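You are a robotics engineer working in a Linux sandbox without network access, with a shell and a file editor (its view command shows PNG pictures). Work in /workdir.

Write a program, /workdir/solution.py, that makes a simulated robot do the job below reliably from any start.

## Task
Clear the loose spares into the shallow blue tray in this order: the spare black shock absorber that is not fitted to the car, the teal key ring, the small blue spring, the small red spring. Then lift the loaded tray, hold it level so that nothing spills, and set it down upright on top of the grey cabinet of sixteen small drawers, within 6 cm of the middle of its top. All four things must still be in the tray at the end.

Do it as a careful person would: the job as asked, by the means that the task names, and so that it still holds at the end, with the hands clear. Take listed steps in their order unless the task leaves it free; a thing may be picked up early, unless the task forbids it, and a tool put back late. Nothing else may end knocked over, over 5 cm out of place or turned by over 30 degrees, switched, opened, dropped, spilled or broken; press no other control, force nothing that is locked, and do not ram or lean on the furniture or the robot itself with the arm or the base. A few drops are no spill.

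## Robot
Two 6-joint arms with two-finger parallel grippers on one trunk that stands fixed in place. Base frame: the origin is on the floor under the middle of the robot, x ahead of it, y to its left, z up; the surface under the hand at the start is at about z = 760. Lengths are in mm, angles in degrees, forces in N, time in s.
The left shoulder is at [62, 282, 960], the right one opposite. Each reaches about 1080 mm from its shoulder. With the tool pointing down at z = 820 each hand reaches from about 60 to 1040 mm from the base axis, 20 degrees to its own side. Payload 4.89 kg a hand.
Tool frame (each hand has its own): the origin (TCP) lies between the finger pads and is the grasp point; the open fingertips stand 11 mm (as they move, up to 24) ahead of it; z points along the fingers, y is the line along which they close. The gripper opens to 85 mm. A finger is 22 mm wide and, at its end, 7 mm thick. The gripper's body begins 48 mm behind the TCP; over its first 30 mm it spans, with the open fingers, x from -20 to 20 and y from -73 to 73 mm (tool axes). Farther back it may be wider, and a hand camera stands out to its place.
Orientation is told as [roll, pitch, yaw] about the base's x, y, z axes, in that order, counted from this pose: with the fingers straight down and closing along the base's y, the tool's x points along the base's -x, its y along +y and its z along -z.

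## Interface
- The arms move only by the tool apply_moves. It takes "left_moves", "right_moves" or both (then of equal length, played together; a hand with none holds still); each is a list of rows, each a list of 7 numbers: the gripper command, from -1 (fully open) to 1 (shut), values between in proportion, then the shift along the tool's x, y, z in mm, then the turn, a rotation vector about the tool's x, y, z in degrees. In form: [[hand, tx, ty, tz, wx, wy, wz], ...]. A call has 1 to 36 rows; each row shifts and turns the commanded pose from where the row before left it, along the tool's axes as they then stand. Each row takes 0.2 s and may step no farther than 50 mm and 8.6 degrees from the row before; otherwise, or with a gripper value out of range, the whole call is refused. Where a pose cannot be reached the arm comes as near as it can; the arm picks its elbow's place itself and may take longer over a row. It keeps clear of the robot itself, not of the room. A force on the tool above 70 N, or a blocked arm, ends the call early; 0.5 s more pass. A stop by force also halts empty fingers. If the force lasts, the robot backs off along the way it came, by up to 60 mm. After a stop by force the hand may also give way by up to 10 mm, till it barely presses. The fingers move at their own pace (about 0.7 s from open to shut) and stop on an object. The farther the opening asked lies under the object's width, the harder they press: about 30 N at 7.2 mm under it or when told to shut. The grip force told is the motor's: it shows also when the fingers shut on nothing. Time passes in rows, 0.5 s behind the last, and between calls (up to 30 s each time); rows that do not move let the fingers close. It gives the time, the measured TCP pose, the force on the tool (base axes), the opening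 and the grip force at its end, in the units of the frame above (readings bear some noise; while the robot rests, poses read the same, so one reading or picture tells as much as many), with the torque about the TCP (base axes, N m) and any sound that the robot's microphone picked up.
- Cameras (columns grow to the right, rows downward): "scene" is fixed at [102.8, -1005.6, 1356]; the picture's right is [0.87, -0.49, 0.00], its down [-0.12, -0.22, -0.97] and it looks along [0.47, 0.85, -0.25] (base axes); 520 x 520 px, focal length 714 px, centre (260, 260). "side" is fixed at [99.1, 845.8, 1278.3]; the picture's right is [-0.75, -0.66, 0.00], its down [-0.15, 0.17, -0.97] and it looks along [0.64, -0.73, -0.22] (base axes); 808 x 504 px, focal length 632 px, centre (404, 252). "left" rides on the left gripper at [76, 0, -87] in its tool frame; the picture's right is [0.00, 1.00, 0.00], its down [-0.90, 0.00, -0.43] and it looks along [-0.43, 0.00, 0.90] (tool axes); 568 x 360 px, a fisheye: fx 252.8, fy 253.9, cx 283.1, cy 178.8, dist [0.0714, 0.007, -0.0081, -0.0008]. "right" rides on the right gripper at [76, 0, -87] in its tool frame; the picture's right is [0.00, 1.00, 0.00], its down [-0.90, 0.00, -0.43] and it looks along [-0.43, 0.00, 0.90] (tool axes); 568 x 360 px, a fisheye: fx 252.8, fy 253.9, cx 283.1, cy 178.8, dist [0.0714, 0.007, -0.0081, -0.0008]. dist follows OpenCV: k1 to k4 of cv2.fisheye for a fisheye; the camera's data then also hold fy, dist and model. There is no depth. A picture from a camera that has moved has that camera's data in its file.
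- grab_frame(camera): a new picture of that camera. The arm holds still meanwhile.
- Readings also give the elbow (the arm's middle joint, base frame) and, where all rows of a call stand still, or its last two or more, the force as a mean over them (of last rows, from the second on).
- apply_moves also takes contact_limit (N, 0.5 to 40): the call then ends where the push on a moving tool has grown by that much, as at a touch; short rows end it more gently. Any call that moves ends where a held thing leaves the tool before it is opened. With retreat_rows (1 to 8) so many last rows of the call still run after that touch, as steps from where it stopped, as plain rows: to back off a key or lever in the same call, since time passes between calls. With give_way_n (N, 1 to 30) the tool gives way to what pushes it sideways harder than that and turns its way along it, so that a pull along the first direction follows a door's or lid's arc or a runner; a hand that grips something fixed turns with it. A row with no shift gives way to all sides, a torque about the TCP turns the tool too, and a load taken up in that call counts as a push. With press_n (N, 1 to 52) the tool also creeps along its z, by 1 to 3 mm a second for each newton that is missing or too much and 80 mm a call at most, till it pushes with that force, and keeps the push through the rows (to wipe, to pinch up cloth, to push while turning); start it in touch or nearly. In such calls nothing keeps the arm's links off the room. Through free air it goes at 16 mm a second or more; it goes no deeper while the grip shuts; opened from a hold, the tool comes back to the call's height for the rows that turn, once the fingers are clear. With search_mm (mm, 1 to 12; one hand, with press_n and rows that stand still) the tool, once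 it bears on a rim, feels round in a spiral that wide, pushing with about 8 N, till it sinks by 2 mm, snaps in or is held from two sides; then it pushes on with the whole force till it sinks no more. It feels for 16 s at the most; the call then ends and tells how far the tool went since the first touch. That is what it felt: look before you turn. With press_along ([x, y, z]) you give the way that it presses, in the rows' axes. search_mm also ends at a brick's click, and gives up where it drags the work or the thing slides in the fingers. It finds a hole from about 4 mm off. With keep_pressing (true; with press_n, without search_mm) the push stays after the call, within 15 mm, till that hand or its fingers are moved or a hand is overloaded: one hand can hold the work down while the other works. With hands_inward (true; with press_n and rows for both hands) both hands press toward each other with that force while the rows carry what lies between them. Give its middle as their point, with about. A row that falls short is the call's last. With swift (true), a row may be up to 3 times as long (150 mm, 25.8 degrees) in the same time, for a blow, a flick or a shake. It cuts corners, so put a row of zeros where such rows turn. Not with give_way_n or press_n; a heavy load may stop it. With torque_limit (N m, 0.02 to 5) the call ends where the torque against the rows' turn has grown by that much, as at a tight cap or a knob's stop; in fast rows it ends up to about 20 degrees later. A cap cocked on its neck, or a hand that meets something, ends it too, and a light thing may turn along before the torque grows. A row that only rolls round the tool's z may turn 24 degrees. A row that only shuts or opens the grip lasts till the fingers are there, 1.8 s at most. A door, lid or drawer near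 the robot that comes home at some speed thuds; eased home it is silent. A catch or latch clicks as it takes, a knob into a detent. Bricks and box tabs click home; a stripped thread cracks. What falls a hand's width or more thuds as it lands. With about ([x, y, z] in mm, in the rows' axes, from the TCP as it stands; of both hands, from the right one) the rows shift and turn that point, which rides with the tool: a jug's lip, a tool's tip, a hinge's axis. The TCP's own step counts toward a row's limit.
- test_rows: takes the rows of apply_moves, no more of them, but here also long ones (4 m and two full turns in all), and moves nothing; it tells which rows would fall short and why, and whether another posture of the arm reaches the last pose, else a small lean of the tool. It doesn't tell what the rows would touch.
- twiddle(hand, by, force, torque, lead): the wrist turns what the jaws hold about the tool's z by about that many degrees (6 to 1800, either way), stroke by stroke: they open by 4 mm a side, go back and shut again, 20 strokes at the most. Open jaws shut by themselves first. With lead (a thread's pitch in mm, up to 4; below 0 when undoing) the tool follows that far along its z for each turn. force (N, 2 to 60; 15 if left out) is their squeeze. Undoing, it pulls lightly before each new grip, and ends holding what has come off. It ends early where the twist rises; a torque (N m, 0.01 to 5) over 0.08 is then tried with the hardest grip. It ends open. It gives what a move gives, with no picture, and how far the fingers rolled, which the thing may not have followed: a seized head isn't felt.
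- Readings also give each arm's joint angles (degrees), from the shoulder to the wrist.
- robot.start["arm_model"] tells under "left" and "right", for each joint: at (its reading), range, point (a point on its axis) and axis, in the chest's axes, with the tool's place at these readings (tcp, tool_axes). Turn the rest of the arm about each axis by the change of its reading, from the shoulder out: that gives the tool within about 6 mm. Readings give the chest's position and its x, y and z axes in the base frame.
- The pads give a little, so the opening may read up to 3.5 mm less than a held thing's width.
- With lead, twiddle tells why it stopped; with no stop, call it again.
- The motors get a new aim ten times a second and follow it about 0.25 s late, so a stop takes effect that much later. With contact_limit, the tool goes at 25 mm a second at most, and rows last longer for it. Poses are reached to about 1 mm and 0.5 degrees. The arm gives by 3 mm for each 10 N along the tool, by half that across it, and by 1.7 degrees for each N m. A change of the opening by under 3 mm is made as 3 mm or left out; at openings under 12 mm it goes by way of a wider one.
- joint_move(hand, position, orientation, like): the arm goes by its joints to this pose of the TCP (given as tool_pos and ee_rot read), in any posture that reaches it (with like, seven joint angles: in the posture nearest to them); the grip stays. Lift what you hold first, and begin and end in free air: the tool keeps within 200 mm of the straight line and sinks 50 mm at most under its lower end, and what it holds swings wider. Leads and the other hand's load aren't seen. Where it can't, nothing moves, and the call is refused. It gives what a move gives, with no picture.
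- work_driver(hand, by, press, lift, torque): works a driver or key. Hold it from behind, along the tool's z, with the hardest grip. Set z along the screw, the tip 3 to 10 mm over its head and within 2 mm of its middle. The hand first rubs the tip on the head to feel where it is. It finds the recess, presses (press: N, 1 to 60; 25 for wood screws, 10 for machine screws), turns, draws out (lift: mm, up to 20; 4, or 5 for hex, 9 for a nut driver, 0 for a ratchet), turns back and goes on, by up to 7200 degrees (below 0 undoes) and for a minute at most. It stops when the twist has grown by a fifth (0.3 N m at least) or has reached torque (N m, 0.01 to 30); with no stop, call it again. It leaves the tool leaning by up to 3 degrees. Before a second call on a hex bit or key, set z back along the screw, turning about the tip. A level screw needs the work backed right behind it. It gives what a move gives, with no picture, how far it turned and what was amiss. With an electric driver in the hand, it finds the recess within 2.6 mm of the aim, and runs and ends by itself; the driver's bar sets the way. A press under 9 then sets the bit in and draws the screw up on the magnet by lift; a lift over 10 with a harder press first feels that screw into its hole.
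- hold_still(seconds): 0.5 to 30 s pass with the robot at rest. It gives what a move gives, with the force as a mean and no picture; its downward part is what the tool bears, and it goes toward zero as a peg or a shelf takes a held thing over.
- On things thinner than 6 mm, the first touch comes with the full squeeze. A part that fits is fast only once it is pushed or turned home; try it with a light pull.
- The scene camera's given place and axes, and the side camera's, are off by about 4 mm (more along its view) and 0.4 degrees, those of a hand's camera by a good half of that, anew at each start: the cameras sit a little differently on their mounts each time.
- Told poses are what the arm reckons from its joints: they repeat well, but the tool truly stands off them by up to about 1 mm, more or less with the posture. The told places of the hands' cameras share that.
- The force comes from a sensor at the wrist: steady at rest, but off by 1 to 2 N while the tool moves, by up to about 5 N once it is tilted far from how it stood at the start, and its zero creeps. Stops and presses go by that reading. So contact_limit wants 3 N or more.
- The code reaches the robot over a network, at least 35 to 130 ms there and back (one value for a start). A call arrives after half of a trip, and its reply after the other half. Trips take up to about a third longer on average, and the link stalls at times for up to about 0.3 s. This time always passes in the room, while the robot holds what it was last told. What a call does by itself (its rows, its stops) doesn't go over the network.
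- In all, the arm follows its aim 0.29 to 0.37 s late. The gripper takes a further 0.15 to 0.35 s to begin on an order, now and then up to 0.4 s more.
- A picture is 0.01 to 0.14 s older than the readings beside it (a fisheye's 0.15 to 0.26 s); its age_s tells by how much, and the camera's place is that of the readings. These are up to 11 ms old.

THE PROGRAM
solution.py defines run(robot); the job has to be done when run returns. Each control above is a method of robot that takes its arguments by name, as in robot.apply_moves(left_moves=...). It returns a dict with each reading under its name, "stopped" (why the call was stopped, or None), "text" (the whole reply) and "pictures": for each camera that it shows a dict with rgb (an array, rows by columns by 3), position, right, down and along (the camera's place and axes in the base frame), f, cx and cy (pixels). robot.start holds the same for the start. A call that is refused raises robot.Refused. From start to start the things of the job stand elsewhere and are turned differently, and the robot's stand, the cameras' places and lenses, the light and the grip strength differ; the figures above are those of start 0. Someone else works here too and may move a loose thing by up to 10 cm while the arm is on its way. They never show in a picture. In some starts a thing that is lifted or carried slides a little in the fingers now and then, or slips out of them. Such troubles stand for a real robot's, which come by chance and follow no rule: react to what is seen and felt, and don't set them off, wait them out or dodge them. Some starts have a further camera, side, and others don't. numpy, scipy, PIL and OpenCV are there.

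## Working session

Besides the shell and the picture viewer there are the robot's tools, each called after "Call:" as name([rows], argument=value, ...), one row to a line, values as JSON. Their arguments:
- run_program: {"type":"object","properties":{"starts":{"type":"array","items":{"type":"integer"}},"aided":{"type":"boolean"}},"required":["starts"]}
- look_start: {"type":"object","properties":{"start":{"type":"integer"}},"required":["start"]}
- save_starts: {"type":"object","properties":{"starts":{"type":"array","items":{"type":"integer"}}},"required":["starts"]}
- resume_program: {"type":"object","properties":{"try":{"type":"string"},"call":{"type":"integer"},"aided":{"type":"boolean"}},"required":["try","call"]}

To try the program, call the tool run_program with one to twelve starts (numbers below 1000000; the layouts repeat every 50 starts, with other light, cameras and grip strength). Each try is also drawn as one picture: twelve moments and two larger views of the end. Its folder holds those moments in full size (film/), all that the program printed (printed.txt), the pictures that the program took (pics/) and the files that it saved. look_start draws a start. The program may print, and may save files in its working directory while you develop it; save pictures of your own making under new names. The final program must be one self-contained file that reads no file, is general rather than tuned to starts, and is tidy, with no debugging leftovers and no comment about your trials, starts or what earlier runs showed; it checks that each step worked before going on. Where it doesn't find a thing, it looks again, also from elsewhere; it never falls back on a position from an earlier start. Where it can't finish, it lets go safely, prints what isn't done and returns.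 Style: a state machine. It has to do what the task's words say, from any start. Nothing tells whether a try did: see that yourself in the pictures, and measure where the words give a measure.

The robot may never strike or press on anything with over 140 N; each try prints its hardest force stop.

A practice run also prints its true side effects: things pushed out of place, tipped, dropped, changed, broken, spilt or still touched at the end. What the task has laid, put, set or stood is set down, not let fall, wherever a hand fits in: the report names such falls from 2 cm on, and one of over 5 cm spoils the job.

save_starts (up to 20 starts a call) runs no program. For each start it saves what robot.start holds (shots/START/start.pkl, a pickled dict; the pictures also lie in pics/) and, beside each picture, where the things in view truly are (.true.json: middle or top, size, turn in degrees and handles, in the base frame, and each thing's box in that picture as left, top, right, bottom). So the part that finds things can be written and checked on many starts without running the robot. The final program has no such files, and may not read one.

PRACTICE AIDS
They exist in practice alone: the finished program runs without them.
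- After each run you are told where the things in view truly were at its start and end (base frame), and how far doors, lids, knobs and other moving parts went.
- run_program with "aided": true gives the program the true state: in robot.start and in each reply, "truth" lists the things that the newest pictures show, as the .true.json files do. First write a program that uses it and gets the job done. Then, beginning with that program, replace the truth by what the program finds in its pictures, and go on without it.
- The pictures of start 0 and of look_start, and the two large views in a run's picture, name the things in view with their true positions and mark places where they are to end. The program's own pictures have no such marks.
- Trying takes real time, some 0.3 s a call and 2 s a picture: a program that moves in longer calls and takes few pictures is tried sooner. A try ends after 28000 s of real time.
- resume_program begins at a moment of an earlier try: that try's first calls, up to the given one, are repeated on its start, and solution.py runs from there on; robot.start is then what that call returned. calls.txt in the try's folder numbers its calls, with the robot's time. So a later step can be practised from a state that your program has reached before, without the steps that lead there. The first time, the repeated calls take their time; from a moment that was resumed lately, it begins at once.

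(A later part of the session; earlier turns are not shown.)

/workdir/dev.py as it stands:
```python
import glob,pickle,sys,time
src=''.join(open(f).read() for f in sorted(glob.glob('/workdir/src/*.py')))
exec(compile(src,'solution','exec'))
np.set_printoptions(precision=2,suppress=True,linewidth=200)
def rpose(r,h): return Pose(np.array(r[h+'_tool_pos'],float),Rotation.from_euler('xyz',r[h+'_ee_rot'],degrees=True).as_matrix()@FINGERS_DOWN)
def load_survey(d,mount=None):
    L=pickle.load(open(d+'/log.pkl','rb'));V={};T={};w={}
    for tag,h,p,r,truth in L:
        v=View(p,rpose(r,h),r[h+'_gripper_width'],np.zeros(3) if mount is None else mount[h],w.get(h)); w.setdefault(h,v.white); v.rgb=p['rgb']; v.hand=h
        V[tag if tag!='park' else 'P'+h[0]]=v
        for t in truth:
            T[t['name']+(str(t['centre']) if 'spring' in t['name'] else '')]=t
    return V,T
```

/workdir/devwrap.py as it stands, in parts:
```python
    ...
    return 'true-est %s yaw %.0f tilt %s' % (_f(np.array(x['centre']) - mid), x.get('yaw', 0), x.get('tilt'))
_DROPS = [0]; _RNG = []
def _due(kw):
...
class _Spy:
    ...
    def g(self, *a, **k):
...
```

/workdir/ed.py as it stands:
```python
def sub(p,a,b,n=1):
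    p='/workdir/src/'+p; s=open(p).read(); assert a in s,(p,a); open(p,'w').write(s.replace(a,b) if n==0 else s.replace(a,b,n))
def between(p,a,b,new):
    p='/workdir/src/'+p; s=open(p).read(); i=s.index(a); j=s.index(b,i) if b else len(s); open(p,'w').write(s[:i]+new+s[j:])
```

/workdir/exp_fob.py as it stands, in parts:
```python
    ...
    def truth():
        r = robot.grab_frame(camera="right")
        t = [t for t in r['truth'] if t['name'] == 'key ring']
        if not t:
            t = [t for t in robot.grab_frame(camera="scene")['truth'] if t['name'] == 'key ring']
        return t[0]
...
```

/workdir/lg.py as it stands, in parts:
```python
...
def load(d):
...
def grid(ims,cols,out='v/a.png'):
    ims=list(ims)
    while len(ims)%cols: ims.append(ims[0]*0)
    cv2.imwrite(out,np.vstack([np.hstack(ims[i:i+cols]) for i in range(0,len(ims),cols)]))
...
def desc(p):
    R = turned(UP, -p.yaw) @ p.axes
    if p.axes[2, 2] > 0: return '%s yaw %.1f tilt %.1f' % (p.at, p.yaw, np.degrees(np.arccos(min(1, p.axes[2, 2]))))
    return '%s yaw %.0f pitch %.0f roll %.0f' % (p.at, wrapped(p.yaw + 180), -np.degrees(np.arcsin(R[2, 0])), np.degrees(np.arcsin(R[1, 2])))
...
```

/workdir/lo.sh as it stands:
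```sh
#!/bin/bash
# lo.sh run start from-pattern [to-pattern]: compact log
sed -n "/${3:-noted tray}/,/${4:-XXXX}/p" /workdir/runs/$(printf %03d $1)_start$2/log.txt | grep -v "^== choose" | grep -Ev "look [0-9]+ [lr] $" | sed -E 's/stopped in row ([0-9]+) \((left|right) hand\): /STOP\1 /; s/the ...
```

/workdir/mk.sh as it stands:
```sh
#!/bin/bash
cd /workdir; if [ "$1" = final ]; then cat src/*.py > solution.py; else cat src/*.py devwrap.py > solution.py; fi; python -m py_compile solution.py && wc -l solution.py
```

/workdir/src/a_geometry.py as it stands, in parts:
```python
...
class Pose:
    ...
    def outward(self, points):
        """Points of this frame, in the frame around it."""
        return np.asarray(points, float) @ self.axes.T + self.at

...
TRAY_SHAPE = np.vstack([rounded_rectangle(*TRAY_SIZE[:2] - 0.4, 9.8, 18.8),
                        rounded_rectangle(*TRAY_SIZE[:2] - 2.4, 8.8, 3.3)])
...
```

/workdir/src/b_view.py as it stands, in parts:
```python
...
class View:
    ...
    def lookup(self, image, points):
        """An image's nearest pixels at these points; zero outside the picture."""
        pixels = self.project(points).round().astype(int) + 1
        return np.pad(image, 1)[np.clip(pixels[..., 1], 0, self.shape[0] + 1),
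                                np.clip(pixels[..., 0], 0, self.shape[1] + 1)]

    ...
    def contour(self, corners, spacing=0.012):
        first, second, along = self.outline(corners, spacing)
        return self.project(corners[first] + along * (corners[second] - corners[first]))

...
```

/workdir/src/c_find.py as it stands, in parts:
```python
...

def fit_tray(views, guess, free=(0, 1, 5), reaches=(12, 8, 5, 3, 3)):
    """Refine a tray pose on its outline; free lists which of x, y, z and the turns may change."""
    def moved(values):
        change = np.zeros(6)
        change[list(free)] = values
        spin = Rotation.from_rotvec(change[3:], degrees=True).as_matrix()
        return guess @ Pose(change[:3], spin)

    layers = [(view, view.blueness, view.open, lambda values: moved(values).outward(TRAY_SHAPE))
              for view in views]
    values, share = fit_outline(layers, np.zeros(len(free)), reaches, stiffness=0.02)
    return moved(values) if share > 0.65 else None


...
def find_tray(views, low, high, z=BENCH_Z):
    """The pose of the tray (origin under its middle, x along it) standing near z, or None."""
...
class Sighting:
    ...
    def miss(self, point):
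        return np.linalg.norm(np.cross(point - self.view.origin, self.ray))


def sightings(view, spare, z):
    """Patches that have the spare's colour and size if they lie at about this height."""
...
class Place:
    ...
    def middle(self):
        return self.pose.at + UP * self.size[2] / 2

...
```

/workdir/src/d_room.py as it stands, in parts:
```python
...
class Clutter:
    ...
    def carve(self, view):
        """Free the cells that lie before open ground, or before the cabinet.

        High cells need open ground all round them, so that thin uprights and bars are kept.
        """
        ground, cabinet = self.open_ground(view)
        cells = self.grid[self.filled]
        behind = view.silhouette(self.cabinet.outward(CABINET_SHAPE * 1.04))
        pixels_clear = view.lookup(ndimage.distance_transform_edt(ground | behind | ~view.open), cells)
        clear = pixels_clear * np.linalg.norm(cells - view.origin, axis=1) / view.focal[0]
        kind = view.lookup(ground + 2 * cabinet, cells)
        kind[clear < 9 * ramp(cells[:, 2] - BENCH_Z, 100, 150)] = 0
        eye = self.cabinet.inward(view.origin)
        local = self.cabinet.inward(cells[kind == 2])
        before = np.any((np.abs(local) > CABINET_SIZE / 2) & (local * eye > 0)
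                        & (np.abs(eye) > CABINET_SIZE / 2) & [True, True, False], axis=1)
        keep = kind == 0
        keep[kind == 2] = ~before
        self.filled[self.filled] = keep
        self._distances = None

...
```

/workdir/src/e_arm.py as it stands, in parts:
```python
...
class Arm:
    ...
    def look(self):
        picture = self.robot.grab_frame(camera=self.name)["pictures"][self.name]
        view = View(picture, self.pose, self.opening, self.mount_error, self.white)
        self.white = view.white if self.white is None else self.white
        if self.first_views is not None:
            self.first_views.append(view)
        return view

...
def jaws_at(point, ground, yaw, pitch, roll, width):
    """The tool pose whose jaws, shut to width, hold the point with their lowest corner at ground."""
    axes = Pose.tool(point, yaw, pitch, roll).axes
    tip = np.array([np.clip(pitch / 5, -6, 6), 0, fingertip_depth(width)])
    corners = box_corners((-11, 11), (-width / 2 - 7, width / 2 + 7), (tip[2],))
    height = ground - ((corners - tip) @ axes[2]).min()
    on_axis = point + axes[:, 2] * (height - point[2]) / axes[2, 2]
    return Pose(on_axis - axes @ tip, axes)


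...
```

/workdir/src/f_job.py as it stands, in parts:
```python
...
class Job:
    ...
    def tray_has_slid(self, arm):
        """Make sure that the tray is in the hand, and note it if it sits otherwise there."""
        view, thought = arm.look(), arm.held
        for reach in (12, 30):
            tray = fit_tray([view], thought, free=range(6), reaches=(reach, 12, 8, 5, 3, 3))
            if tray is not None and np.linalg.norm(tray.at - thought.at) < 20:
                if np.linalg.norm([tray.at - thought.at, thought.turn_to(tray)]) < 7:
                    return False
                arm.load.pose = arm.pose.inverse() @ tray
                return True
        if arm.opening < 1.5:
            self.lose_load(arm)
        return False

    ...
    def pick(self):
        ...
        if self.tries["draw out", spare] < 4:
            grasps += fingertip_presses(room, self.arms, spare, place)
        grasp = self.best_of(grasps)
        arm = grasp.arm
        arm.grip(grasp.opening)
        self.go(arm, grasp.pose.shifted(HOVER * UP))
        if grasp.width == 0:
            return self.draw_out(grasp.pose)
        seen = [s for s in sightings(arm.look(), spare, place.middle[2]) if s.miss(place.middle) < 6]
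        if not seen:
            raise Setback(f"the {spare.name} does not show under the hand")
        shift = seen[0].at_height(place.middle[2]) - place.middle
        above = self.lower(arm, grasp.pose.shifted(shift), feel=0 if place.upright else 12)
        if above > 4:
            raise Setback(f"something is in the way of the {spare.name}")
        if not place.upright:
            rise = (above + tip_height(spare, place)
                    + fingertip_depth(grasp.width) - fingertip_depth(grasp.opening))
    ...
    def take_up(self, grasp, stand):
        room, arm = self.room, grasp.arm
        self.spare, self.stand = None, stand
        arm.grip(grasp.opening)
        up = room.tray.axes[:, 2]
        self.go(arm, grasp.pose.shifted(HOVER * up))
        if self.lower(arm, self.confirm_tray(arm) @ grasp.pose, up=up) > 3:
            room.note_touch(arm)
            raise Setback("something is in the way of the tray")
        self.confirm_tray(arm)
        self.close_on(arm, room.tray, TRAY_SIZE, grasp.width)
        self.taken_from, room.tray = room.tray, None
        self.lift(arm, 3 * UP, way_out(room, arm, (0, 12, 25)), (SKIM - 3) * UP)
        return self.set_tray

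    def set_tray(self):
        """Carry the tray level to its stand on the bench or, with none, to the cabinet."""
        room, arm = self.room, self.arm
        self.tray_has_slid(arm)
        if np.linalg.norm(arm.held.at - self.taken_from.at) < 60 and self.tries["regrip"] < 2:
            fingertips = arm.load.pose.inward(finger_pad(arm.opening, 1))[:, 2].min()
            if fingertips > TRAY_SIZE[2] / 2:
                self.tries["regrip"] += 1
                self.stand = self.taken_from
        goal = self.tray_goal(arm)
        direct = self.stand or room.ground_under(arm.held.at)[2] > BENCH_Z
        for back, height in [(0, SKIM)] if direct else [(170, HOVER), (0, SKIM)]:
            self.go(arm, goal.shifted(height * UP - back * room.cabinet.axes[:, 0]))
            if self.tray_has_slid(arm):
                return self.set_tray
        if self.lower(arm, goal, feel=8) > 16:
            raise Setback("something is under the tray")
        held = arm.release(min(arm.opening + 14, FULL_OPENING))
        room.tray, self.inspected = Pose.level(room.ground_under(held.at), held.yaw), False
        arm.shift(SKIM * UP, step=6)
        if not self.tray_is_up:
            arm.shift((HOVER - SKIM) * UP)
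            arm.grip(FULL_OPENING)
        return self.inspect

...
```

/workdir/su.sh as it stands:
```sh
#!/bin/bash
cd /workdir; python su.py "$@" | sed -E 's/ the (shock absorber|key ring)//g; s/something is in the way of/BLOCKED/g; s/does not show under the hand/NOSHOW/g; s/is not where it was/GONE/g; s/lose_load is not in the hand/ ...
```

```bash
cd /workdir; python - <<'E'
from ed import *
sub('c_find.py','def fit_tray(views, guess, free=(0, 1, 5), reaches=(12, 8, 5, 3, 3)):','def fit_tray(views, guess, free=(0, 1, 5), reaches=(12, 8, 5, 3, 3), least_share=0.65):')
sub('c_find.py','return moved(values) if share > 0.65 else None','return moved(values) if share > least_share else None')
sub('f_job.py','''        for reach in (12, 30):
            tray = fit_tray([view], thought, free=range(6), reaches=(reach, 12, 8, 5, 3, 3))
''','''        for freedom in (((0, 1, 2), (4, 3), 0.88), (range(6), (12, 12, 8, 5, 3, 3)),
                        (range(6), (30, 12, 8, 5, 3, 3))):
            tray = fit_tray([view], thought, *freedom)
''')
sub('f_job.py','''            if self.tray_has_slid(arm):
                return self.set_tray
''','''            if self.tray_has_slid(arm) and self.tries["slid"] < 4:
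                self.tries["slid"] += 1
                return self.set_tray
''')
sub('f_job.py','''        self.spare, self.stand = None, stand
''','''        self.spare, self.stand, self.tries["slid"] = None, stand, 0
''')
sub('d_room.py','''        pixels_clear = view.lookup(ndimage.distance_transform_edt(ground | behind | ~view.open), cells)
        clear = pixels_clear * np.linalg.norm(cells - view.origin, axis=1) / view.focal[0]
''','''        pixels = view.lookup(ndimage.distance_transform_edt(ground | behind | ~view.open), cells)
        clear = pixels * np.linalg.norm(cells - view.origin, axis=1) / view.focal[0]
''')
sub('e_arm.py','"""The tool pose whose jaws, shut to width, hold the point with their lowest corner at ground."""','"""The tool pose whose jaws, shut to width, hold the point and reach down to the ground."""')
sub('f_job.py','''        seen = [s for s in sightings(arm.look(), spare, place.middle[2]) if s.miss(place.middle) < 6]
''','''        seen = [sighting for sighting in sightings(arm.look(), spare, place.middle[2])
                if sighting.miss(place.middle) < 6]
''')
E
for s in 101 104 122; do W=170 ./lo.sh 20 $s "== locate [br]" "does not show" | tail -9; echo; done; W=170 ./lo.sh 20 103 "== put key" "== inspect"
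```

```text
 noted tray [975.8 264.3 1060.0] yaw 170.4 tilt 0.0 |true-est [0.2 0.7 0.0] yaw 170 tilt 0
 noted in tray shock absorber [-19.0 4.5 4.0] yaw 128.0 tilt 0.0 |
 noted in tray key ring [24.0 4.5 4.0] yaw -88.0 tilt 0.0 |
 noted in tray blue spring [-4.0 12.5 4.0] yaw 180.0 tilt 0.0 |
 noted in tray red spring [-33.0 -20.5 4.0] yaw 0.0 tilt 0.0 |
== finish  cpu 56
== park  cpu 56
 #184 l n16 t414 [379.9 379.3 1197.6] [0.0 -0.2 -0.2] w 84.8 0.1 F [0.2 0.4 -0.7] 
 #185 r n3 t415 [379.9 -380.0 1199.6] [0.2 0.0 0.2] w 85.3 0.1 F [-0.1 0.0 -0.4] 

 noted tray [928.2 266.2 1060.0] yaw -10.4 tilt 0.0 |true-est [-0.2 -0.2 0.0] yaw 170 tilt 0
 noted in tray shock absorber [20.0 -2.5 4.0] yaw 132.0 tilt 0.0 |
 noted in tray key ring [-17.0 -5.5 4.0] yaw 76.0 tilt 0.0 |
 noted in tray blue spring [-35.0 -5.5 4.0] yaw 0.0 tilt 0.0 |
 noted in tray red spring [39.0 19.5 4.0] yaw 0.0 tilt 0.0 |
== finish  cpu 33
== park  cpu 33
 #166 l n15 t325 [379.2 377.7 1199.5] [0.0 -0.5 0.2] w 85.1 0.0 F [0.5 0.7 -0.3] 
 #167 r n3 t327 [380.4 -380.1 1199.9] [0.0 0.3 0.1] w 84.8 0.1 F [0.4 -0.6 -0.7] 

 noted tray [978.4 313.0 1060.0] yaw -10.7 tilt 0.0 |true-est [-0.4 -0.0 0.0] yaw -11 tilt 0
 noted in tray shock absorber [-24.0 8.5 4.0] yaw 128.0 tilt 0.0 |
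 noted in tray key ring [15.0 3.5 4.0] yaw -100.0 tilt 0.0 |
 noted in tray blue spring [-3.0 20.5 4.0] yaw 180.0 tilt 0.0 |
 noted in tray red spring [-29.0 -22.5 4.0] yaw 180.0 tilt 0.0 |
== finish  cpu 37
== park  cpu 37
 #160 l n16 t325 [380.6 381.6 1199.5] [-0.1 -0.4 0.0] w 84.7 0.0 F [0.5 0.2 0.1] 
 #161 r n3 t326 [380.3 -379.8 1199.7] [0.1 -0.1 0.1] w 85.1 0.1 F [0.2 0.0 -0.2] 

== put key ring cpu 27
 #98 r n16 t236 [533.4 -58.8 874.8] [-0.3 0.1 -89.9] w 18.0 36.6 F [-0.2 0.2 0.4] 
 #99 look 34 r key ring [529.0 -47.0 854.0] 99
 held key ring yaw 90 true-est [-8.6 8.2 0.3] yaw 99 tilt 0
 noted tray [532.3 -9.9 760.0] yaw 149.3 tilt 0.0 |true-est [-0.3 1.9 0.0] yaw -31 tilt 0
 #100 r n22 t242 [554.6 -22.2 824.6] [0.0 -0.3 -0.9] w 18.0 37.1 F [-0.4 0.2 0.3] 
 #101 look 35 r key ring [542.0 -25.0 803.0] -172
 held key ring yaw 179 true-est [-9.2 -7.2 -0.5] yaw -172 tilt 0
 noted tray [533.8 -8.8 760.0] yaw 149.4 tilt 0.0 |true-est [-1.8 0.8 0.0] yaw -31 tilt 0
 #102 r n22 t245 [555.8 -22.6 800.2] [0.0 -0.3 -0.4] w 17.6 36.6 F [-0.1 -0.4 0.1] STOP12 touch
 lower goal [555.6 -21.7 788.6] yaw -1 pitch 0 roll -0 above 11.6
 #103 look 36 r key ring [543.0 -25.0 781.0] -173 tilt 9
 held key ring yaw 180 true-est [-9.4 -6.8 1.9] yaw -173 tilt 9
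 noted tray [533.6 -8.6 760.0] yaw 149.4 tilt 0.0 |true-est [-1.6 0.6 0.0] yaw -31 tilt 0
 !! put the key ring met something above the tray's floor
== recover key ring cpu 28
 #104 r n7 t248 [555.2 -22.5 850.0] [0.0 -0.3 -0.4] w 17.6 37.3 F [-1.0 0.3 -0.3] 
== put key ring cpu 28
 #105 r n4 t250 [583.4 -8.7 874.8] [0.2 0.2 0.1] w 17.6 36.7 F [-0.5 0.0 0.0] 
 #106 look 37 r key ring [571.0 -11.0 856.0] -173 tilt 10
 held key ring yaw -180 true-est [-8.7 -6.7 2.2] yaw -173 tilt 10
 noted tray [533.4 -8.7 760.0] yaw 149.7 tilt 0.0 |true-est [-1.4 0.7 0.0] yaw -31 tilt 0
 #107 r n5 t253 [555.3 -20.5 823.3] [0.0 -0.2 -0.4] w 17.6 36.9 F [-0.4 -0.2 0.2] 
 #108 look 38 r key ring [543.0 -23.0 804.0] -173 tilt 9
 held key ring yaw 180 true-est [-8.8 -6.9 1.8] yaw -173 tilt 9
 noted tray [533.7 -8.6 760.0] yaw 149.4 tilt 0.0 |true-est [-1.7 0.6 0.0] yaw -31 tilt 0
 #109 r n21 t257 [555.3 -21.7 791.1] [-0.1 -0.2 -0.9] w 17.6 36.6 F [-0.6 0.1 1.7] STOP19 touch
 lower goal [555.4 -21.5 788.6] yaw -1 pitch 0 roll -0 above 2.5
 #110 look 39 r key ring [543.0 -24.0 772.0] -174 tilt 9
 held key ring yaw 179 true-est [-8.9 -6.7 2.0] yaw -174 tilt 9
 noted tray [533.4 -8.4 760.0] yaw 149.5 tilt 0.0 |true-est [-1.4 0.4 0.0] yaw -31 tilt 0
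 #111 r n1 t259 [555.3 -21.7 791.1] [0.0 -0.2 -0.9] w 22.3 0.0 F [-0.8 0.2 1.2] 
 #112 r n7 t261 [555.5 -21.6 840.8] [0.0 -0.2 -0.9] w 22.3 0.1 F [-0.1 0.6 -0.5] 
 #113 r n1 t263 [555.5 -21.6 840.7] [0.0 -0.2 -0.9] w 85.2 0.0 F [-0.1 0.6 -0.5] 
 noted in tray key ring [-20.4 -1.7 6.5] yaw 29.7 tilt 0.2 |
== inspect key ring cpu 30
```

```bash
cd /workdir; for s in 101 104 122; do grep -B6 -A8 "does not show under" runs/020_start$s/log.txt | grep -E "noted|look [0-9]+ . [a-z]" | cut -c1-150; echo; done; grep -B12 -A3 "not in the hand" runs/020_start119/log.txt | cut -c1-150
```

```text
   #137 look 49 l shock spr [505.0 -298.0 772.0] 43
   #141 look 50 r shock spr [494.0 -309.0 772.0] 39

  noted blue spring [737.6 145.5 760.0] yaw 0.0 tilt 0.0 [14.0 14.0 24.0] |true-est [-0.6 0.5 0.0] yaw -172 tilt 0
   #95 look 36 l shock spr [792.0 147.0 772.0] -166

  noted blue spring [656.3 -116.2 760.0] yaw 0.0 tilt 0.0 [14.0 14.0 24.0] |true-est [-0.3 0.2 0.0] yaw -41 tilt 0
   #91 look 34 r shock spr [671.0 -182.0 772.0] -45

   #83 look 30 l 
  noted key ring [807.2 17.1 771.2] yaw 137.9 tilt 0.0 [44.0 17.0 7.0] |true-est [-10.2 -0.1 2.3] yaw 148 tilt 0
== pick key ring cpu 23
  grasp cost 0.0 skew 0 open 32 
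   #84 apply r n1 t179 [378.5 -380.2 1197.1] [0.2 0.0 -0.1] w 32.0 0.0 F [-0.6 0.4 -0.7] 
   #85 apply l n17 t183 [379.9 380.9 1198.8] [-0.1 -0.4 -0.3] w 85.1 0.1 F [0.2 -1.0 0.0] 
   #86 apply r n19 t188 [811.3 14.8 847.6] [0.3 0.0 -42.0] w 32.3 0.1 F [-0.1 -0.7 -0.2] 
   #87 look 31 r 
   #88 apply r n36 t193 [808.3 12.1 796.5] [-0.3 0.0 -42.0] w 32.3 0.4 F [-0.5 -0.3 0.0] stopped in row 25 (right hand): the force on the tool changed
  lower goal [807.2 12.8 795.9] yaw -42 pitch -0 roll 0 above 0.6
   #89 apply r n1 t194 [806.0 13.5 797.7] [-0.3 -0.1 -42.0] w 32.3 0.1 F [0.2 0.1 -0.6] 
   #90 apply r n1 t196 [806.1 13.5 797.7] [-0.3 -0.1 -42.5] w 0.0 19.0 F [-0.2 -0.2 -0.4] 
  !! lose_load the key ring is not in the hand
  noted key ring [803.3 15.7 760.0] yaw 137.9 tilt 0.0 [44.0 17.0 7.0] |true-est [-6.3 1.3 13.5] yaw 148 tilt 0
== recover key ring cpu 24
   #91 apply r n1 t197 [806.1 13.5 797.7] [-0.3 -0.1 -42.5] w 19.8 0.0 F [-0.2 -0.1 -0.3] 
```

```bash
cd /workdir; sed -i 's/^_DROPS = \[0\]/_DROPS = [2]/' devwrap.py; ./mk.sh
```

```text
1963 solution.py
```

Call:
run_program(starts=[53,54,58,66,72,113], aided=true)

```text
start 53: the program ran to its end; ended at 682 s after 339 calls; force stops 0; side effects: none; picture: runs/021_start53/film.png
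truly, at the start (base frame, mm): shock absorber middle [834.0, -278.0, 781.0], turned -90.0 degrees; parts tray middle [532.0, -8.0, 770.0], turned -31.0 degrees; key ring middle [963.0, -23.0, 777.0], turned 117.0 degrees; shock spring middle [618.0, -168.0, 772.0], turned 8.0 degrees; shock spring middle [542.0, -360.0, 772.0], turned -64.0 degrees; small parts cabinet top top [935.0, 265.0, 1060.0], turned -90.0 degrees
truly, at the end (base frame, mm): shock absorber middle [945.0, 260.0, 1072.0], turned 56.0 degrees; parts tray middle [938.0, 262.0, 1070.0], turned 0.0 degrees; key ring middle [940.0, 280.0, 1067.0], turned -155.0 degrees; shock spring middle [908.0, 246.0, 1071.0], turned -33.0 degrees; shock spring middle [970.0, 243.0, 1076.0], turned 18.0 degrees; small parts cabinet top top [935.0, 265.0, 1060.0], turned -90.0 degrees; wire spool middle [350.0, -350.0, 775.0], turned -90.0 degrees
truly, parts that move: upper wheel nuts drawer slides from 0 (shut) to 125 (open) mm: 0 at the start, 0 to 0 on the way, 0 at the end; drive pins drawer slides from 0 (shut) to 125 (open) mm: 0 at the start, 0 to 0 on the way, 0 at the end; upper washers drawer slides from 0 (shut) to 125 (open) mm: 0 at the start, 0 to 0 on the way, 0 at the end; upper screws drawer slides from 0 (shut) to 125 (open) mm: 0 at the start, 0 to 0 on the way, 0 at the end; lower wheel nuts drawer slides from 0 (shut) to 125 (open) mm: 0 at the start, 0 to 0 on the way, 0 at the end; shocks drawer slides from 0 (shut) to 125 (open) mm: 0 at the start, 0 to 0 on the way, 0 at the end; lower washers drawer slides from 0 (shut) to 125 (open) mm: 0 at the start, 0 to 0 on the way, 0 at the end; lower screws drawer slides from 0 (shut) to 125 (open) mm: 0 at the start, 0 to 0 on the way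, 0 at the end
Setback: the tray is not in the hand.
The blue spring does not show in the tray.
Setback: the blue spring does not show under the hand.
Done: the loaded tray stands 0 mm from the middle of the cabinet's top.

start 54: the program ran to its end; ended at 616 s after 295 calls; force stops 0; side effects: none; picture: runs/021_start54/film.png
truly, at the start (base frame, mm): shock absorber middle [834.0, -278.0, 781.0], turned -90.0 degrees; parts tray middle [564.0, -11.0, 770.0], turned -140.0 degrees; key ring middle [793.0, -201.0, 777.0], turned -50.0 degrees; shock spring middle [737.0, 146.0, 772.0], turned -172.0 degrees; shock spring middle [625.0, -275.0, 772.0], turned 71.0 degrees; small parts cabinet top top [935.0, 265.0, 1060.0], turned -90.0 degrees
truly, at the end (base frame, mm): shock absorber middle [953.0, 267.0, 1072.0], turned -57.0 degrees; parts tray middle [926.0, 264.0, 1070.0], turned 170.0 degrees; key ring middle [909.0, 273.0, 1067.0], turned 88.0 degrees; shock spring middle [931.0, 289.0, 1078.0], turned 101.0 degrees; shock spring middle [966.0, 272.0, 1077.0], turned -156.0 degrees; small parts cabinet top top [935.0, 265.0, 1060.0], turned -90.0 degrees; wire spool middle [350.0, -350.0, 775.0], turned -90.0 degrees
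truly, parts that move: upper wheel nuts drawer slides from 0 (shut) to 125 (open) mm: 0 at the start, 0 to 0 on the way, 0 at the end; drive pins drawer slides from 0 (shut) to 125 (open) mm: 0 at the start, 0 to 0 on the way, 0 at the end; upper washers drawer slides from 0 (shut) to 125 (open) mm: 0 at the start, 0 to 0 on the way, 0 at the end; upper screws drawer slides from 0 (shut) to 125 (open) mm: 0 at the start, 0 to 0 on the way, 0 at the end; lower wheel nuts drawer slides from 0 (shut) to 125 (open) mm: 0 at the start, 0 to 0 on the way, 0 at the end; shocks drawer slides from 0 (shut) to 125 (open) mm: 0 at the start, 0 to 0 on the way, 0 at the end; lower washers drawer slides from 0 (shut) to 125 (open) mm: 0 at the start, 0 to 0 on the way, 0 at the end; lower screws drawer slides from 0 (shut) to 125 (open) mm: 0 at the start, 0 to 0 on the way, 0 at the end
Setback: the key ring is not in the hand.
Setback: the tray is not in the hand.
Setback: the tray is not in the hand.
Done: the loaded tray stands 9 mm from the middle of the cabinet's top.

start 58: the program ran to its end; ended at 706 s after 406 calls; force stops 0; side effects: none; picture: runs/021_start58/film.png
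truly, at the start (base frame, mm): shock absorber middle [834.0, -328.0, 781.0], turned -90.0 degrees; parts tray middle [520.0, -45.0, 770.0], turned -157.0 degrees; key ring middle [817.0, -34.0, 777.0], turned -132.0 degrees; shock spring middle [682.0, -89.0, 772.0], turned 153.0 degrees; shock spring middle [623.0, -304.0, 772.0], turned -35.0 degrees; small parts cabinet top top [935.0, 215.0, 1060.0], turned -90.0 degrees
truly, at the end (base frame, mm): shock absorber middle [626.0, -50.0, 772.0], turned -5.0 degrees; parts tray middle [610.0, -67.0, 770.0], turned 150.0 degrees; key ring middle [638.0, -88.0, 767.0], turned 58.0 degrees; shock spring middle [646.0, -71.0, 774.0], turned 80.0 degrees; shock spring middle [839.0, 94.0, 767.0], turned -77.0 degrees; small parts cabinet top top [935.0, 215.0, 1060.0], turned -90.0 degrees; wire spool middle [350.0, -400.0, 775.0], turned -90.0 degrees
truly, parts that move: drive pins drawer slides from 0 (shut) to 125 (open) mm: 0 at the start, 0 to 0 on the way, 0 at the end; upper wheel nuts drawer slides from 0 (shut) to 125 (open) mm: 0 at the start, 0 to 0 on the way, 0 at the end; upper screws drawer slides from 0 (shut) to 125 (open) mm: 0 at the start, 0 to 0 on the way, 0 at the end; upper washers drawer slides from 0 (shut) to 125 (open) mm: 0 at the start, 0 to 0 on the way, 0 at the end; shocks drawer slides from 0 (shut) to 125 (open) mm: 0 at the start, 0 to 0 on the way, 0 at the end; lower wheel nuts drawer slides from 0 (shut) to 125 (open) mm: 0 at the start, 0 to 0 on the way, 0 at the end; lower screws drawer slides from 0 (shut) to 125 (open) mm: 0 at the start, 0 to 0 on the way, 0 at the end; lower washers drawer slides from 0 (shut) to 125 (open) mm: 0 at the start, 0 to 0 on the way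, 0 at the end
Setback: the tray is not in the hand.
The red spring does not show in the tray.
Setback: there is no room for a grasp.
Setback: there is no room for a grasp.
Setback: there is no room for a grasp.
Setback: there is no room for a grasp.
Setback: there is no room for a grasp.
Setback: there is no room for a grasp.
Setback: there is no room for a grasp.
Setback: there is no room for a grasp.
Setback: there is no room for a grasp.
Setback: there is no room for a grasp.
Setback: the red spring is not where it was.
Setback: there is no room for a grasp.
Setback: there is no room for a grasp.
Setback: the red spring is not where it was.
Setback: there is no room for a grasp.
Setback: there is no room for a grasp.
Setback: there is no room for a grasp.
Setback: there is no room for a grasp.
Setback: the red spring is not where it was.
Setback: the red spring is not where it was.
Not done: the red spring is not in the tray; the tray is not set on the cabinet.

start 66: the program ran to its end; ended at 448 s after 210 calls; force stops 0; side effects: none; picture: runs/021_start66/film.png
truly, at the start (base frame, mm): shock absorber middle [884.0, -328.0, 781.0], turned -90.0 degrees; parts tray middle [694.0, -42.0, 770.0], turned 180.0 degrees; key ring middle [847.0, -237.0, 777.0], turned -101.0 degrees; shock spring middle [824.0, 52.0, 772.0], turned 18.0 degrees; shock spring middle [604.0, -384.0, 772.0], turned -73.0 degrees; small parts cabinet top top [985.0, 215.0, 1060.0], turned -90.0 degrees
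truly, at the end (base frame, mm): shock absorber middle [995.0, 208.0, 1072.0], turned 55.0 degrees; parts tray middle [977.0, 215.0, 1070.0], turned 170.0 degrees; key ring middle [956.0, 215.0, 1067.0], turned -123.0 degrees; shock spring middle [967.0, 200.0, 1072.0], turned 149.0 degrees; shock spring middle [1004.0, 194.0, 1078.0], turned -84.0 degrees; small parts cabinet top top [985.0, 215.0, 1060.0], turned -90.0 degrees; wire spool middle [400.0, -400.0, 775.0], turned -90.0 degrees
truly, parts that move: drive pins drawer slides from 0 (shut) to 125 (open) mm: 0 at the start, 0 to 0 on the way, 0 at the end; upper wheel nuts drawer slides from 0 (shut) to 125 (open) mm: 0 at the start, 0 to 0 on the way, 0 at the end; upper screws drawer slides from 0 (shut) to 125 (open) mm: 0 at the start, 0 to 0 on the way, 0 at the end; upper washers drawer slides from 0 (shut) to 125 (open) mm: 0 at the start, 0 to 0 on the way, 0 at the end; shocks drawer slides from 0 (shut) to 125 (open) mm: 0 at the start, 0 to 0 on the way, 0 at the end; lower wheel nuts drawer slides from 0 (shut) to 125 (open) mm: 0 at the start, 0 to 0 on the way, 0 at the end; lower screws drawer slides from 0 (shut) to 125 (open) mm: 0 at the start, 0 to 0 on the way, 0 at the end; upper pinions drawer slides from 0 (shut) to 125 (open) mm: 0 at the start, 0 to 0 on the way, 0 at the end
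Setback: the tray is not in the hand.
Setback: something is in the way of the tray.
Setback: the tray is not in the hand.
Done: the loaded tray stands 9 mm from the middle of the cabinet's top.

start 72: the program ran to its end; ended at 1024 s after 555 calls; force stops 0; side effects: none; picture: runs/021_start72/film.png
truly, at the start (base frame, mm): shock absorber middle [884.0, -228.0, 781.0], turned -90.0 degrees; parts tray middle [681.0, -17.0, 770.0], turned 84.0 degrees; key ring middle [905.0, 9.0, 777.0], turned -38.0 degrees; shock spring middle [656.0, -116.0, 772.0], turned -41.0 degrees; shock spring middle [746.0, -60.0, 772.0], turned 147.0 degrees; small parts cabinet top top [985.0, 315.0, 1060.0], turned -90.0 degrees
truly, at the end (base frame, mm): shock absorber middle [696.0, 24.0, 771.0], turned -78.0 degrees; parts tray middle [669.0, 26.0, 770.0], turned -25.0 degrees; key ring middle [679.0, 26.0, 767.0], turned -79.0 degrees; shock spring middle [710.0, 35.0, 776.0], turned -171.0 degrees; shock spring middle [890.0, 239.0, 767.0], turned 94.0 degrees; small parts cabinet top top [985.0, 315.0, 1060.0], turned -90.0 degrees; wire spool middle [400.0, -300.0, 775.0], turned -90.0 degrees
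truly, parts that move: upper wheel nuts drawer slides from 0 (shut) to 125 (open) mm: 0 at the start, 0 to 0 on the way, 0 at the end; upper washers drawer slides from 0 (shut) to 125 (open) mm: 0 at the start, 0 to 0 on the way, 0 at the end; drive pins drawer slides from 0 (shut) to 125 (open) mm: 0 at the start, 0 to 0 on the way, 0 at the end; lower wheel nuts drawer slides from 0 (shut) to 125 (open) mm: 0 at the start, 0 to 0 on the way, 0 at the end; upper screws drawer slides from 0 (shut) to 125 (open) mm: 0 at the start, 0 to 0 on the way, 0 at the end; lower washers drawer slides from 0 (shut) to 125 (open) mm: 0 at the start, 0 to 0 on the way, 0 at the end; shocks drawer slides from 0 (shut) to 125 (open) mm: 0 at the start, 0 to 0 on the way, 0 at the end; lower screws drawer slides from 0 (shut) to 125 (open) mm: 0 at the start, 0 to 0 on the way, 0 at the end
Setback: the key ring does not show under the hand.
Setback: the tray is not in the hand.
The red spring does not show in the tray.
Setback: the red spring is not where it was.
Setback: there is no room for a grasp.
Setback: the red spring is not where it was.
Setback: there is no room for a grasp.
Setback: the red spring is not where it was.
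Setback: the red spring is not where it was.
Setback: there is no room for a grasp.
Setback: there is no room for a grasp.
Setback: there is no room for a grasp.
Setback: the red spring is not where it was.
Setback: the red spring is not where it was.
Setback: there is no room for a grasp.
Setback: there is no room for a grasp.
Setback: the red spring is not where it was.
Setback: the red spring is not where it was.
Setback: there is no room for a grasp.
Setback: the red spring is not where it was.
Setback: the red spring is not where it was.
Setback: there is no room for a grasp.
Not done: the red spring is not in the tray; the tray is not set on the cabinet.

start 113: the program ran to its end; ended at 695 s after 344 calls; force stops 0; side effects: parts tray was dropped, not set down; parts tray was let fall 12 cm into its place; picture: runs/021_start113/film.png
truly, at the start (base frame, mm): shock absorber middle [884.0, -328.0, 781.0], turned -90.0 degrees; parts tray middle [852.0, 87.0, 770.0], turned 106.0 degrees; key ring middle [891.0, -93.0, 777.0], turned -143.0 degrees; shock spring middle [553.0, -11.0, 772.0], turned -158.0 degrees; shock spring middle [622.0, -102.0, 772.0], turned 132.0 degrees; small parts cabinet top top [985.0, 215.0, 1060.0], turned -90.0 degrees
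truly, at the end (base frame, mm): shock absorber middle [753.0, 39.0, 795.0], turned 70.0 degrees; parts tray middle [729.0, 59.0, 793.0], turned 142.0 degrees; key ring middle [718.0, 72.0, 790.0], turned -116.0 degrees; shock spring middle [740.0, 73.0, 794.0], turned -13.0 degrees; shock spring middle [729.0, 43.0, 799.0], turned -65.0 degrees; small parts cabinet top top [985.0, 215.0, 1060.0], turned -90.0 degrees; wire spool middle [400.0, -400.0, 775.0], turned -90.0 degrees
truly, parts that move: drive pins drawer slides from 0 (shut) to 125 (open) mm: 0 at the start, 0 to 0 on the way, 0 at the end; upper wheel nuts drawer slides from 0 (shut) to 125 (open) mm: 0 at the start, 0 to 0 on the way, 0 at the end; upper screws drawer slides from 0 (shut) to 125 (open) mm: 0 at the start, 0 to 0 on the way, 0 at the end; upper washers drawer slides from 0 (shut) to 125 (open) mm: 0 at the start, 0 to 0 on the way, 0 at the end; shocks drawer slides from 0 (shut) to 125 (open) mm: 0 at the start, 0 to 0 on the way, 0 at the end; lower wheel nuts drawer slides from 0 (shut) to 125 (open) mm: 0 at the start, 0 to 0 on the way, 0 at the end; lower screws drawer slides from 0 (shut) to 125 (open) mm: 0 at the start, 0 to 0 on the way, 0 at the end; upper pinions drawer slides from 0 (shut) to 125 (open) mm: 0 at the start, 0 to 0 on the way, 0 at the end
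Setback: the tray is not in the hand.
The blue spring does not show in the tray.
The red spring does not show in the tray.
Setback: the tray is not in the hand.
Setback: the tray is not where it was.
Not done: the tray is not set on the cabinet.
```

```bash
cd /workdir; ./su.sh 21 | sed 's/\(| red !! [a-z_]* [a-zA-Z ]*\)\+/| red../g' | cut -c1-600 | fold -w 220; tac runs/021_start113/log.txt | sed '/INJECTED/q' | tac | grep -E "look [0-9]+|noted|==" | grep -v "== choose" | cut -c1-150 | awk 'NR<14 || /==|noted/'
```

```text
021_start113  | SCAN | SHIFT p20 a0 > p20 a-0 | shock p6 a-4 > p6 a1 | key p6 a-0 > p6 a-2 | blue a-0 > a-0 | red a-1 > a-2 | TAKE p28 a-1 > DROP z946 !! lose_load the tray is not in the hand | SHIFT p-7 r1 a0 > a1 | SCA
N | blue c13.6 p36 r-8 a-2 > p36 r-8 a-1 | red a0 > a-2 | TAKE p28 a-1 > DROP z990 !! lose_load the tray is not in the hand !! look_at_tray the tray GONE | SCAN | SCAN | SCAN | SCAN | GIVE
021_start53  | SCAN | shock a-6 > a0 | key c2.6 M p36 a-1 | key c1.8 M p24 a1 | key r-4 a2 > r-4 a0 | blue a1 > a-2 | red a-0 > a-0 | TAKE p22 a-0 > DROP z1107 !! lose_load the tray is not in the hand | SHIFT p-15 r1 a0 
> HELD[0, 0, -1] t15 a14 | SHIFT p9 r2 a-0 > HELD[-1, -1, 0] t9 a13 | SHIFT p5 r5 a0 > a12 | SHIFT p-5 r-5 a0 > HELD[0, 2, 2] t8 a-0 | SCAN | blue c5.2 p24 a-4 | blue !! pick the blue spring NOSHOW | blue c2.6 p-24 r-4 a
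-2 > HELD[0, 1, 0] t66 p-24 r-4 a-2 | TAKE p22 a-1 > p22 a0 | FINISH
021_start54  | SCAN | shock a-4 > a1 | key a-0 !! LOST | key c4.3 M p48 a-1 | key c4.5 M p-48 a-2 | key c4.0 M p24 a-0 | key a2 > a0 | blue a-0 > a0 | red a0 > a-2 | TAKE p22 a-0 > DROP z973 !! lose_load the tray is not 
in the hand | SHIFT p19 r-17 a-0 > HELD[0, 0, 0] t15 p20 a-0 | TAKE p22 a-0 > DROP z931 !! lose_load the tray is not in the hand | SHIFT a0 > a5 | TAKE p16 a1 > p16 a0 | FINISH
021_start58  | SCAN | shock p12 a-3 > HELD[0, 1, 0] t12 p12 a-0 | key s-10 p18 a-4 > HELD[-1, -10, 2] t18 HELD[-9, 6, 0] t0 p18 a0 HELD[-10, 5, -1] t0 | blue a0 > a-2 | red a0 > a-0 | TAKE p22 a-1 > DROP z1074 !! lose_lo
ad the tray is not in the hand | SHIFT p5 r3 a0 > HELD[1, -1, 0] t15 p20 a1 | SCAN | red..!! locate the red spring GONE | SCAN | red..!! locate the red spring GONE | SCAN | red..!! locate the red spring GONE | SCAN !! lo
cate the red spring GONE | GIVE
021_start66  | SCAN | shock c2.1 p18 a-3 > HELD[0, 2, 0] t18 p18 a-0 | key a-1 > a-1 | blue p6 a1 > p6 a-0 | red p6 a0 > p6 a-2 | TAKE p28 a0 > DROP z932 !! lose_load the tray is not in the hand | SHIFT p-20 a15 !! take_
up BLOCKED the tray | SHIFT c2.8 p-20 a0 > p-20 a0 | TAKE p28 a0 > DROP z877 !! lose_load the tray is not in the hand | TAKE p28 a0 > p28 a0 | FINISH
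021_start72  | SCAN | shock a-6 > HELD[0, 5, 0] t0 a0 | key !! pick NOSHOW | key a-3 > a-3 | blue a0 > a-0 | red a0 > a-0 | TAKE p28 a1 > DROP z1095 !! lose_load the tray is not in the hand | SHIFT a-0 > a0 | SCAN !! loc
ate the red spring GONE | SCAN | red..!! locate the red spring GONE | SCAN | red..!! locate the red spring GONE | SCAN !! locate the red spring GONE | SCAN | red..!! locate the red spring GONE | SCAN !! locate the red sp
ring GONE | SCAN | red..!! locate the red spring GONE | SCAN !! locate the red spring GONE | SCAN | red..!! locate the red spring GONE | SCAN !! locate the red 
  noted tray [747.2 96.2 760.0] yaw 148.5 tilt 0.0 |true-est [-78.2 -162.2 22.0] yaw 119 tilt 0
== recover  cpu 84
== inspect  cpu 84
   #269 look 95 l shock abs [753.0 39.0 795.0] 70 tilt 108 | parts tra [729.0 59.0 793.0] 142 | key ring [718.0 72.0 790.0] -116 | shock spr [740.0 73
   #271 look 96 l 
   #273 look 97 l 
   #275 look 98 l 
   #277 look 99 l 
   #279 look 100 l 
== recover  cpu 85
== scan_bench  cpu 85
   #281 look 101 l 
   #283 look 102 l 
== scan_bench  cpu 87
== scan_bench  cpu 89
== scan_bench  cpu 90
== give_up  cpu 90
== park  cpu 90
```

```bash
cd /workdir; cat > t38.py <<'E'
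from t13 import *
import dev
ims=[]
ofs=dev.fit_standing_tray
def spy(views,guess):
    a=fit_tray(views, guess, range(6), (20, 12, 8, 5, 3, 3)); b=fit_tray(views, guess, (0,1,2,5))
    print('   guess',desc(guess),len(views),a and desc(a),b and desc(b)); spy.g=guess
    return ofs(views,guess)
dev.fit_standing_tray=spy
for d,idx in (('runs/021_start113',(95,96,97,98,99,100)),):
    V=load(d)
    for i in idx:
        v=V[i]; t=v.truth['parts tray'][0]; c=np.array(t['centre']); print(d,i,c,t['yaw'],v.origin); spy.g=None
        f=find_tray([v],c-190,c+190); im=np.ascontiguousarray(v.rgb[:,:,::-1]); print('  ->',f and desc(f))
        if spy.g: cv2.polylines(im,[v.contour(spy.g.outward(TRAY_SHAPE)).astype(np.int32)],True,(0,255,255),1)
        ims.append(im)
    find_tray(V[101:111],(250, -550), (1100, 550))
grid([cv2.resize(i,None,fx=0.7,fy=0.7,interpolation=cv2.INTER_AREA) for i in ims],3)
E
python t38.py; W=150 ./lo.sh 21 54 "== locate key" "== put key" | grep -E "noted|look [0-9]+ . [a-z]|lower|cost|!!| n1 .* w [01]"
```

```text
runs/021_start113 95 [729.  59. 793.] 142.0 [727.83 109.71 959.52]
   guess [716.  58. 760.] yaw 66.0 tilt 0.0 1 [712.59  62.03 754.91] yaw 50.9 tilt 22.2 None
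  -> None
runs/021_start113 96 [729.  59. 793.] 142.0 [ 719.23  114.82 1074.22]
   guess [728.  52. 760.] yaw 144.0 tilt 0.0 1 [728.22  58.16 783.1 ] yaw 142.2 tilt 1.4 [728.37  58.52 783.56] yaw 142.2 tilt 0.0
  -> [728.37  58.52 783.56] yaw 142.2 tilt 0.0
runs/021_start113 97 [729.  59. 793.] 142.0 [709.23  72.51 983.72]
   guess [719.  64. 760.] yaw 66.0 tilt 0.0 1 [716.53  65.26 774.62] yaw 56.4 tilt 43.2 None
  -> None
runs/021_start113 98 [729.  59. 793.] 142.0 [ 646.6   -29.68 1096.87]
   guess [737.  64. 760.] yaw 144.0 tilt 0.0 1 [729.45  56.51 784.56] yaw 142.2 tilt 3.0 [729.93  57.19 783.21] yaw 142.4 tilt 0.0
  -> [729.93  57.19 783.21] yaw 142.4 tilt 0.0
runs/021_start113 99 [729.  59. 793.] 142.0 [711.13  71.4  981.71]
   guess [719.  64. 760.] yaw 66.0 tilt 0.0 1 [716.59  66.26 775.05] yaw 57.7 tilt 43.5 None
  -> None
runs/021_start113 100 [729.  59. 793.] 142.0 [ 728.43  200.9  1097.81]
   guess [728.  46. 760.] yaw 144.0 tilt 0.0 1 [728.49  57.89 781.95] yaw 142.9 tilt 2.6 [728.26  57.82 781.96] yaw 142.2 tilt 0.0
  -> [728.26  57.82 781.96] yaw 142.2 tilt 0.0
 noted key ring [789.3 -198.3 769.0] yaw -61.2 tilt 0.0 [44.0 17.0 7.0] |true-est [3.7 -2.7 4.5] yaw -50 tilt 0
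 noted key ring [787.4 -198.3 772.8] yaw -61.6 tilt 0.0 [44.0 17.0 7.0] |true-est [5.6 -2.7 0.7] yaw -50 tilt 0
 grasp cost 0.0 skew 0 open 32 
 lower goal [784.3 -194.7 797.5] yaw -62 pitch -0 roll 0 above -0.4
 #70 r n1 t146 [783.5 -194.8 798.1] [0.3 0.1 -61.4] w 0.0 27.4 F [0.3 0.4 -0.1] 
 !! lose_load the key ring is not in the hand
 noted key ring [786.4 -197.5 760.0] yaw -61.6 tilt 0.0 [44.0 17.0 7.0] |true-est [6.6 -3.5 13.5] yaw -50 tilt 0
 #75 look 28 r key ring [837.0 -171.0 777.0] -61
 noted key ring [833.8 -167.7 770.9] yaw -70.7 tilt 0.0 [44.0 17.0 7.0] |true-est [3.2 -3.3 2.6] yaw -61 tilt 0
 noted key ring [833.6 -167.2 770.2] yaw -70.9 tilt 0.0 [44.0 17.0 7.0] |true-est [3.4 -3.8 3.3] yaw -61 tilt 0
 noted key ring [831.8 -167.7 774.0] yaw -70.0 tilt 0.0 [44.0 17.0 7.0] |true-est [5.2 -3.3 -0.5] yaw -61 tilt 0
 grasp cost 4.3 skew 0 open 0 makeshift
 #86 l n1 t175 [381.3 380.1 1200.6] [0.0 0.1 -0.1] w 0.0 28.6 F [0.0 -0.3 0.0] 
 lower goal [817.4 -179.8 805.0] yaw 15 pitch 48 roll -0 above -1.0
 noted key ring [790.8 -182.6 767.6] yaw -69.9 tilt 0.3 [44.0 17.0 7.0] |true-est [46.2 11.6 5.9] yaw -61 tilt 0
 #95 look 34 r key ring [838.0 -172.0 777.0] -61
 noted key ring [834.3 -167.1 771.1] yaw -72.4 tilt 0.0 [44.0 17.0 7.0] |true-est [3.7 -4.9 2.4] yaw -61 tilt 0
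 noted key ring [833.8 -167.6 771.1] yaw -71.6 tilt 0.0 [44.0 17.0 7.0] |true-est [4.2 -4.4 2.4] yaw -61 tilt 0
 noted key ring [832.4 -167.9 774.6] yaw -70.4 tilt 0.0 [44.0 17.0 7.0] |true-est [5.6 -4.1 -1.1] yaw -61 tilt 0
 grasp cost 4.5 skew 0 open 0 makeshift
 #106 l n1 t227 [381.7 381.0 1200.0] [-0.1 -0.2 -0.2] w 0.0 25.8 F [0.2 -0.4 -0.5] 
 lower goal [817.9 -180.0 805.7] yaw -165 pitch -48 roll 0 above -1.5
 noted key ring [791.3 -182.4 768.0] yaw -70.3 tilt 0.7 [44.0 17.0 7.0] |true-est [46.7 10.4 5.5] yaw -61 tilt 0
 #115 look 40 r key ring [836.0 -172.0 777.0] -62
 noted key ring [833.8 -167.3 769.9] yaw -72.9 tilt 0.0 [44.0 17.0 7.0] |true-est [2.2 -4.7 3.6] yaw -62 tilt 0
 noted key ring [832.6 -167.9 770.6] yaw -72.3 tilt 0.0 [44.0 17.0 7.0] |true-est [3.4 -4.1 2.9] yaw -62 tilt 0
 noted key ring [831.0 -168.1 773.8] yaw -71.3 tilt 0.0 [44.0 17.0 7.0] |true-est [5.0 -3.9 -0.3] yaw -62 tilt 0
 grasp cost 4.0 skew 0 open 0 makeshift
 #126 r n1 t284 [829.6 -162.6 889.2] [0.0 -7.9 -60.0] w 0.0 28.7 F [0.9 0.3 -0.4] 
 lower goal [831.9 -181.8 807.0] yaw 75 pitch 24 roll -0 above -0.4
 noted key ring [796.1 -195.4 774.1] yaw -71.3 tilt 0.2 [44.0 17.0 7.0] |true-est [39.9 23.4 -0.6] yaw -62 tilt 0
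 #133 look 46 r key ring [801.0 -200.0 777.0] -62
 noted key ring [798.3 -195.4 769.9] yaw -72.5 tilt 0.0 [44.0 17.0 7.0] |true-est [2.7 -4.6 3.6] yaw -62 tilt 0
 grasp cost 0.1 skew 0 open 32 
 lower goal [793.9 -190.4 794.6] yaw 107 pitch -0 roll 0 above 2.4
 #141 r n1 t322 [794.0 -191.9 798.8] [-0.3 -0.1 107.6] w 17.7 36.0 F [0.2 0.1 -0.4] 
```

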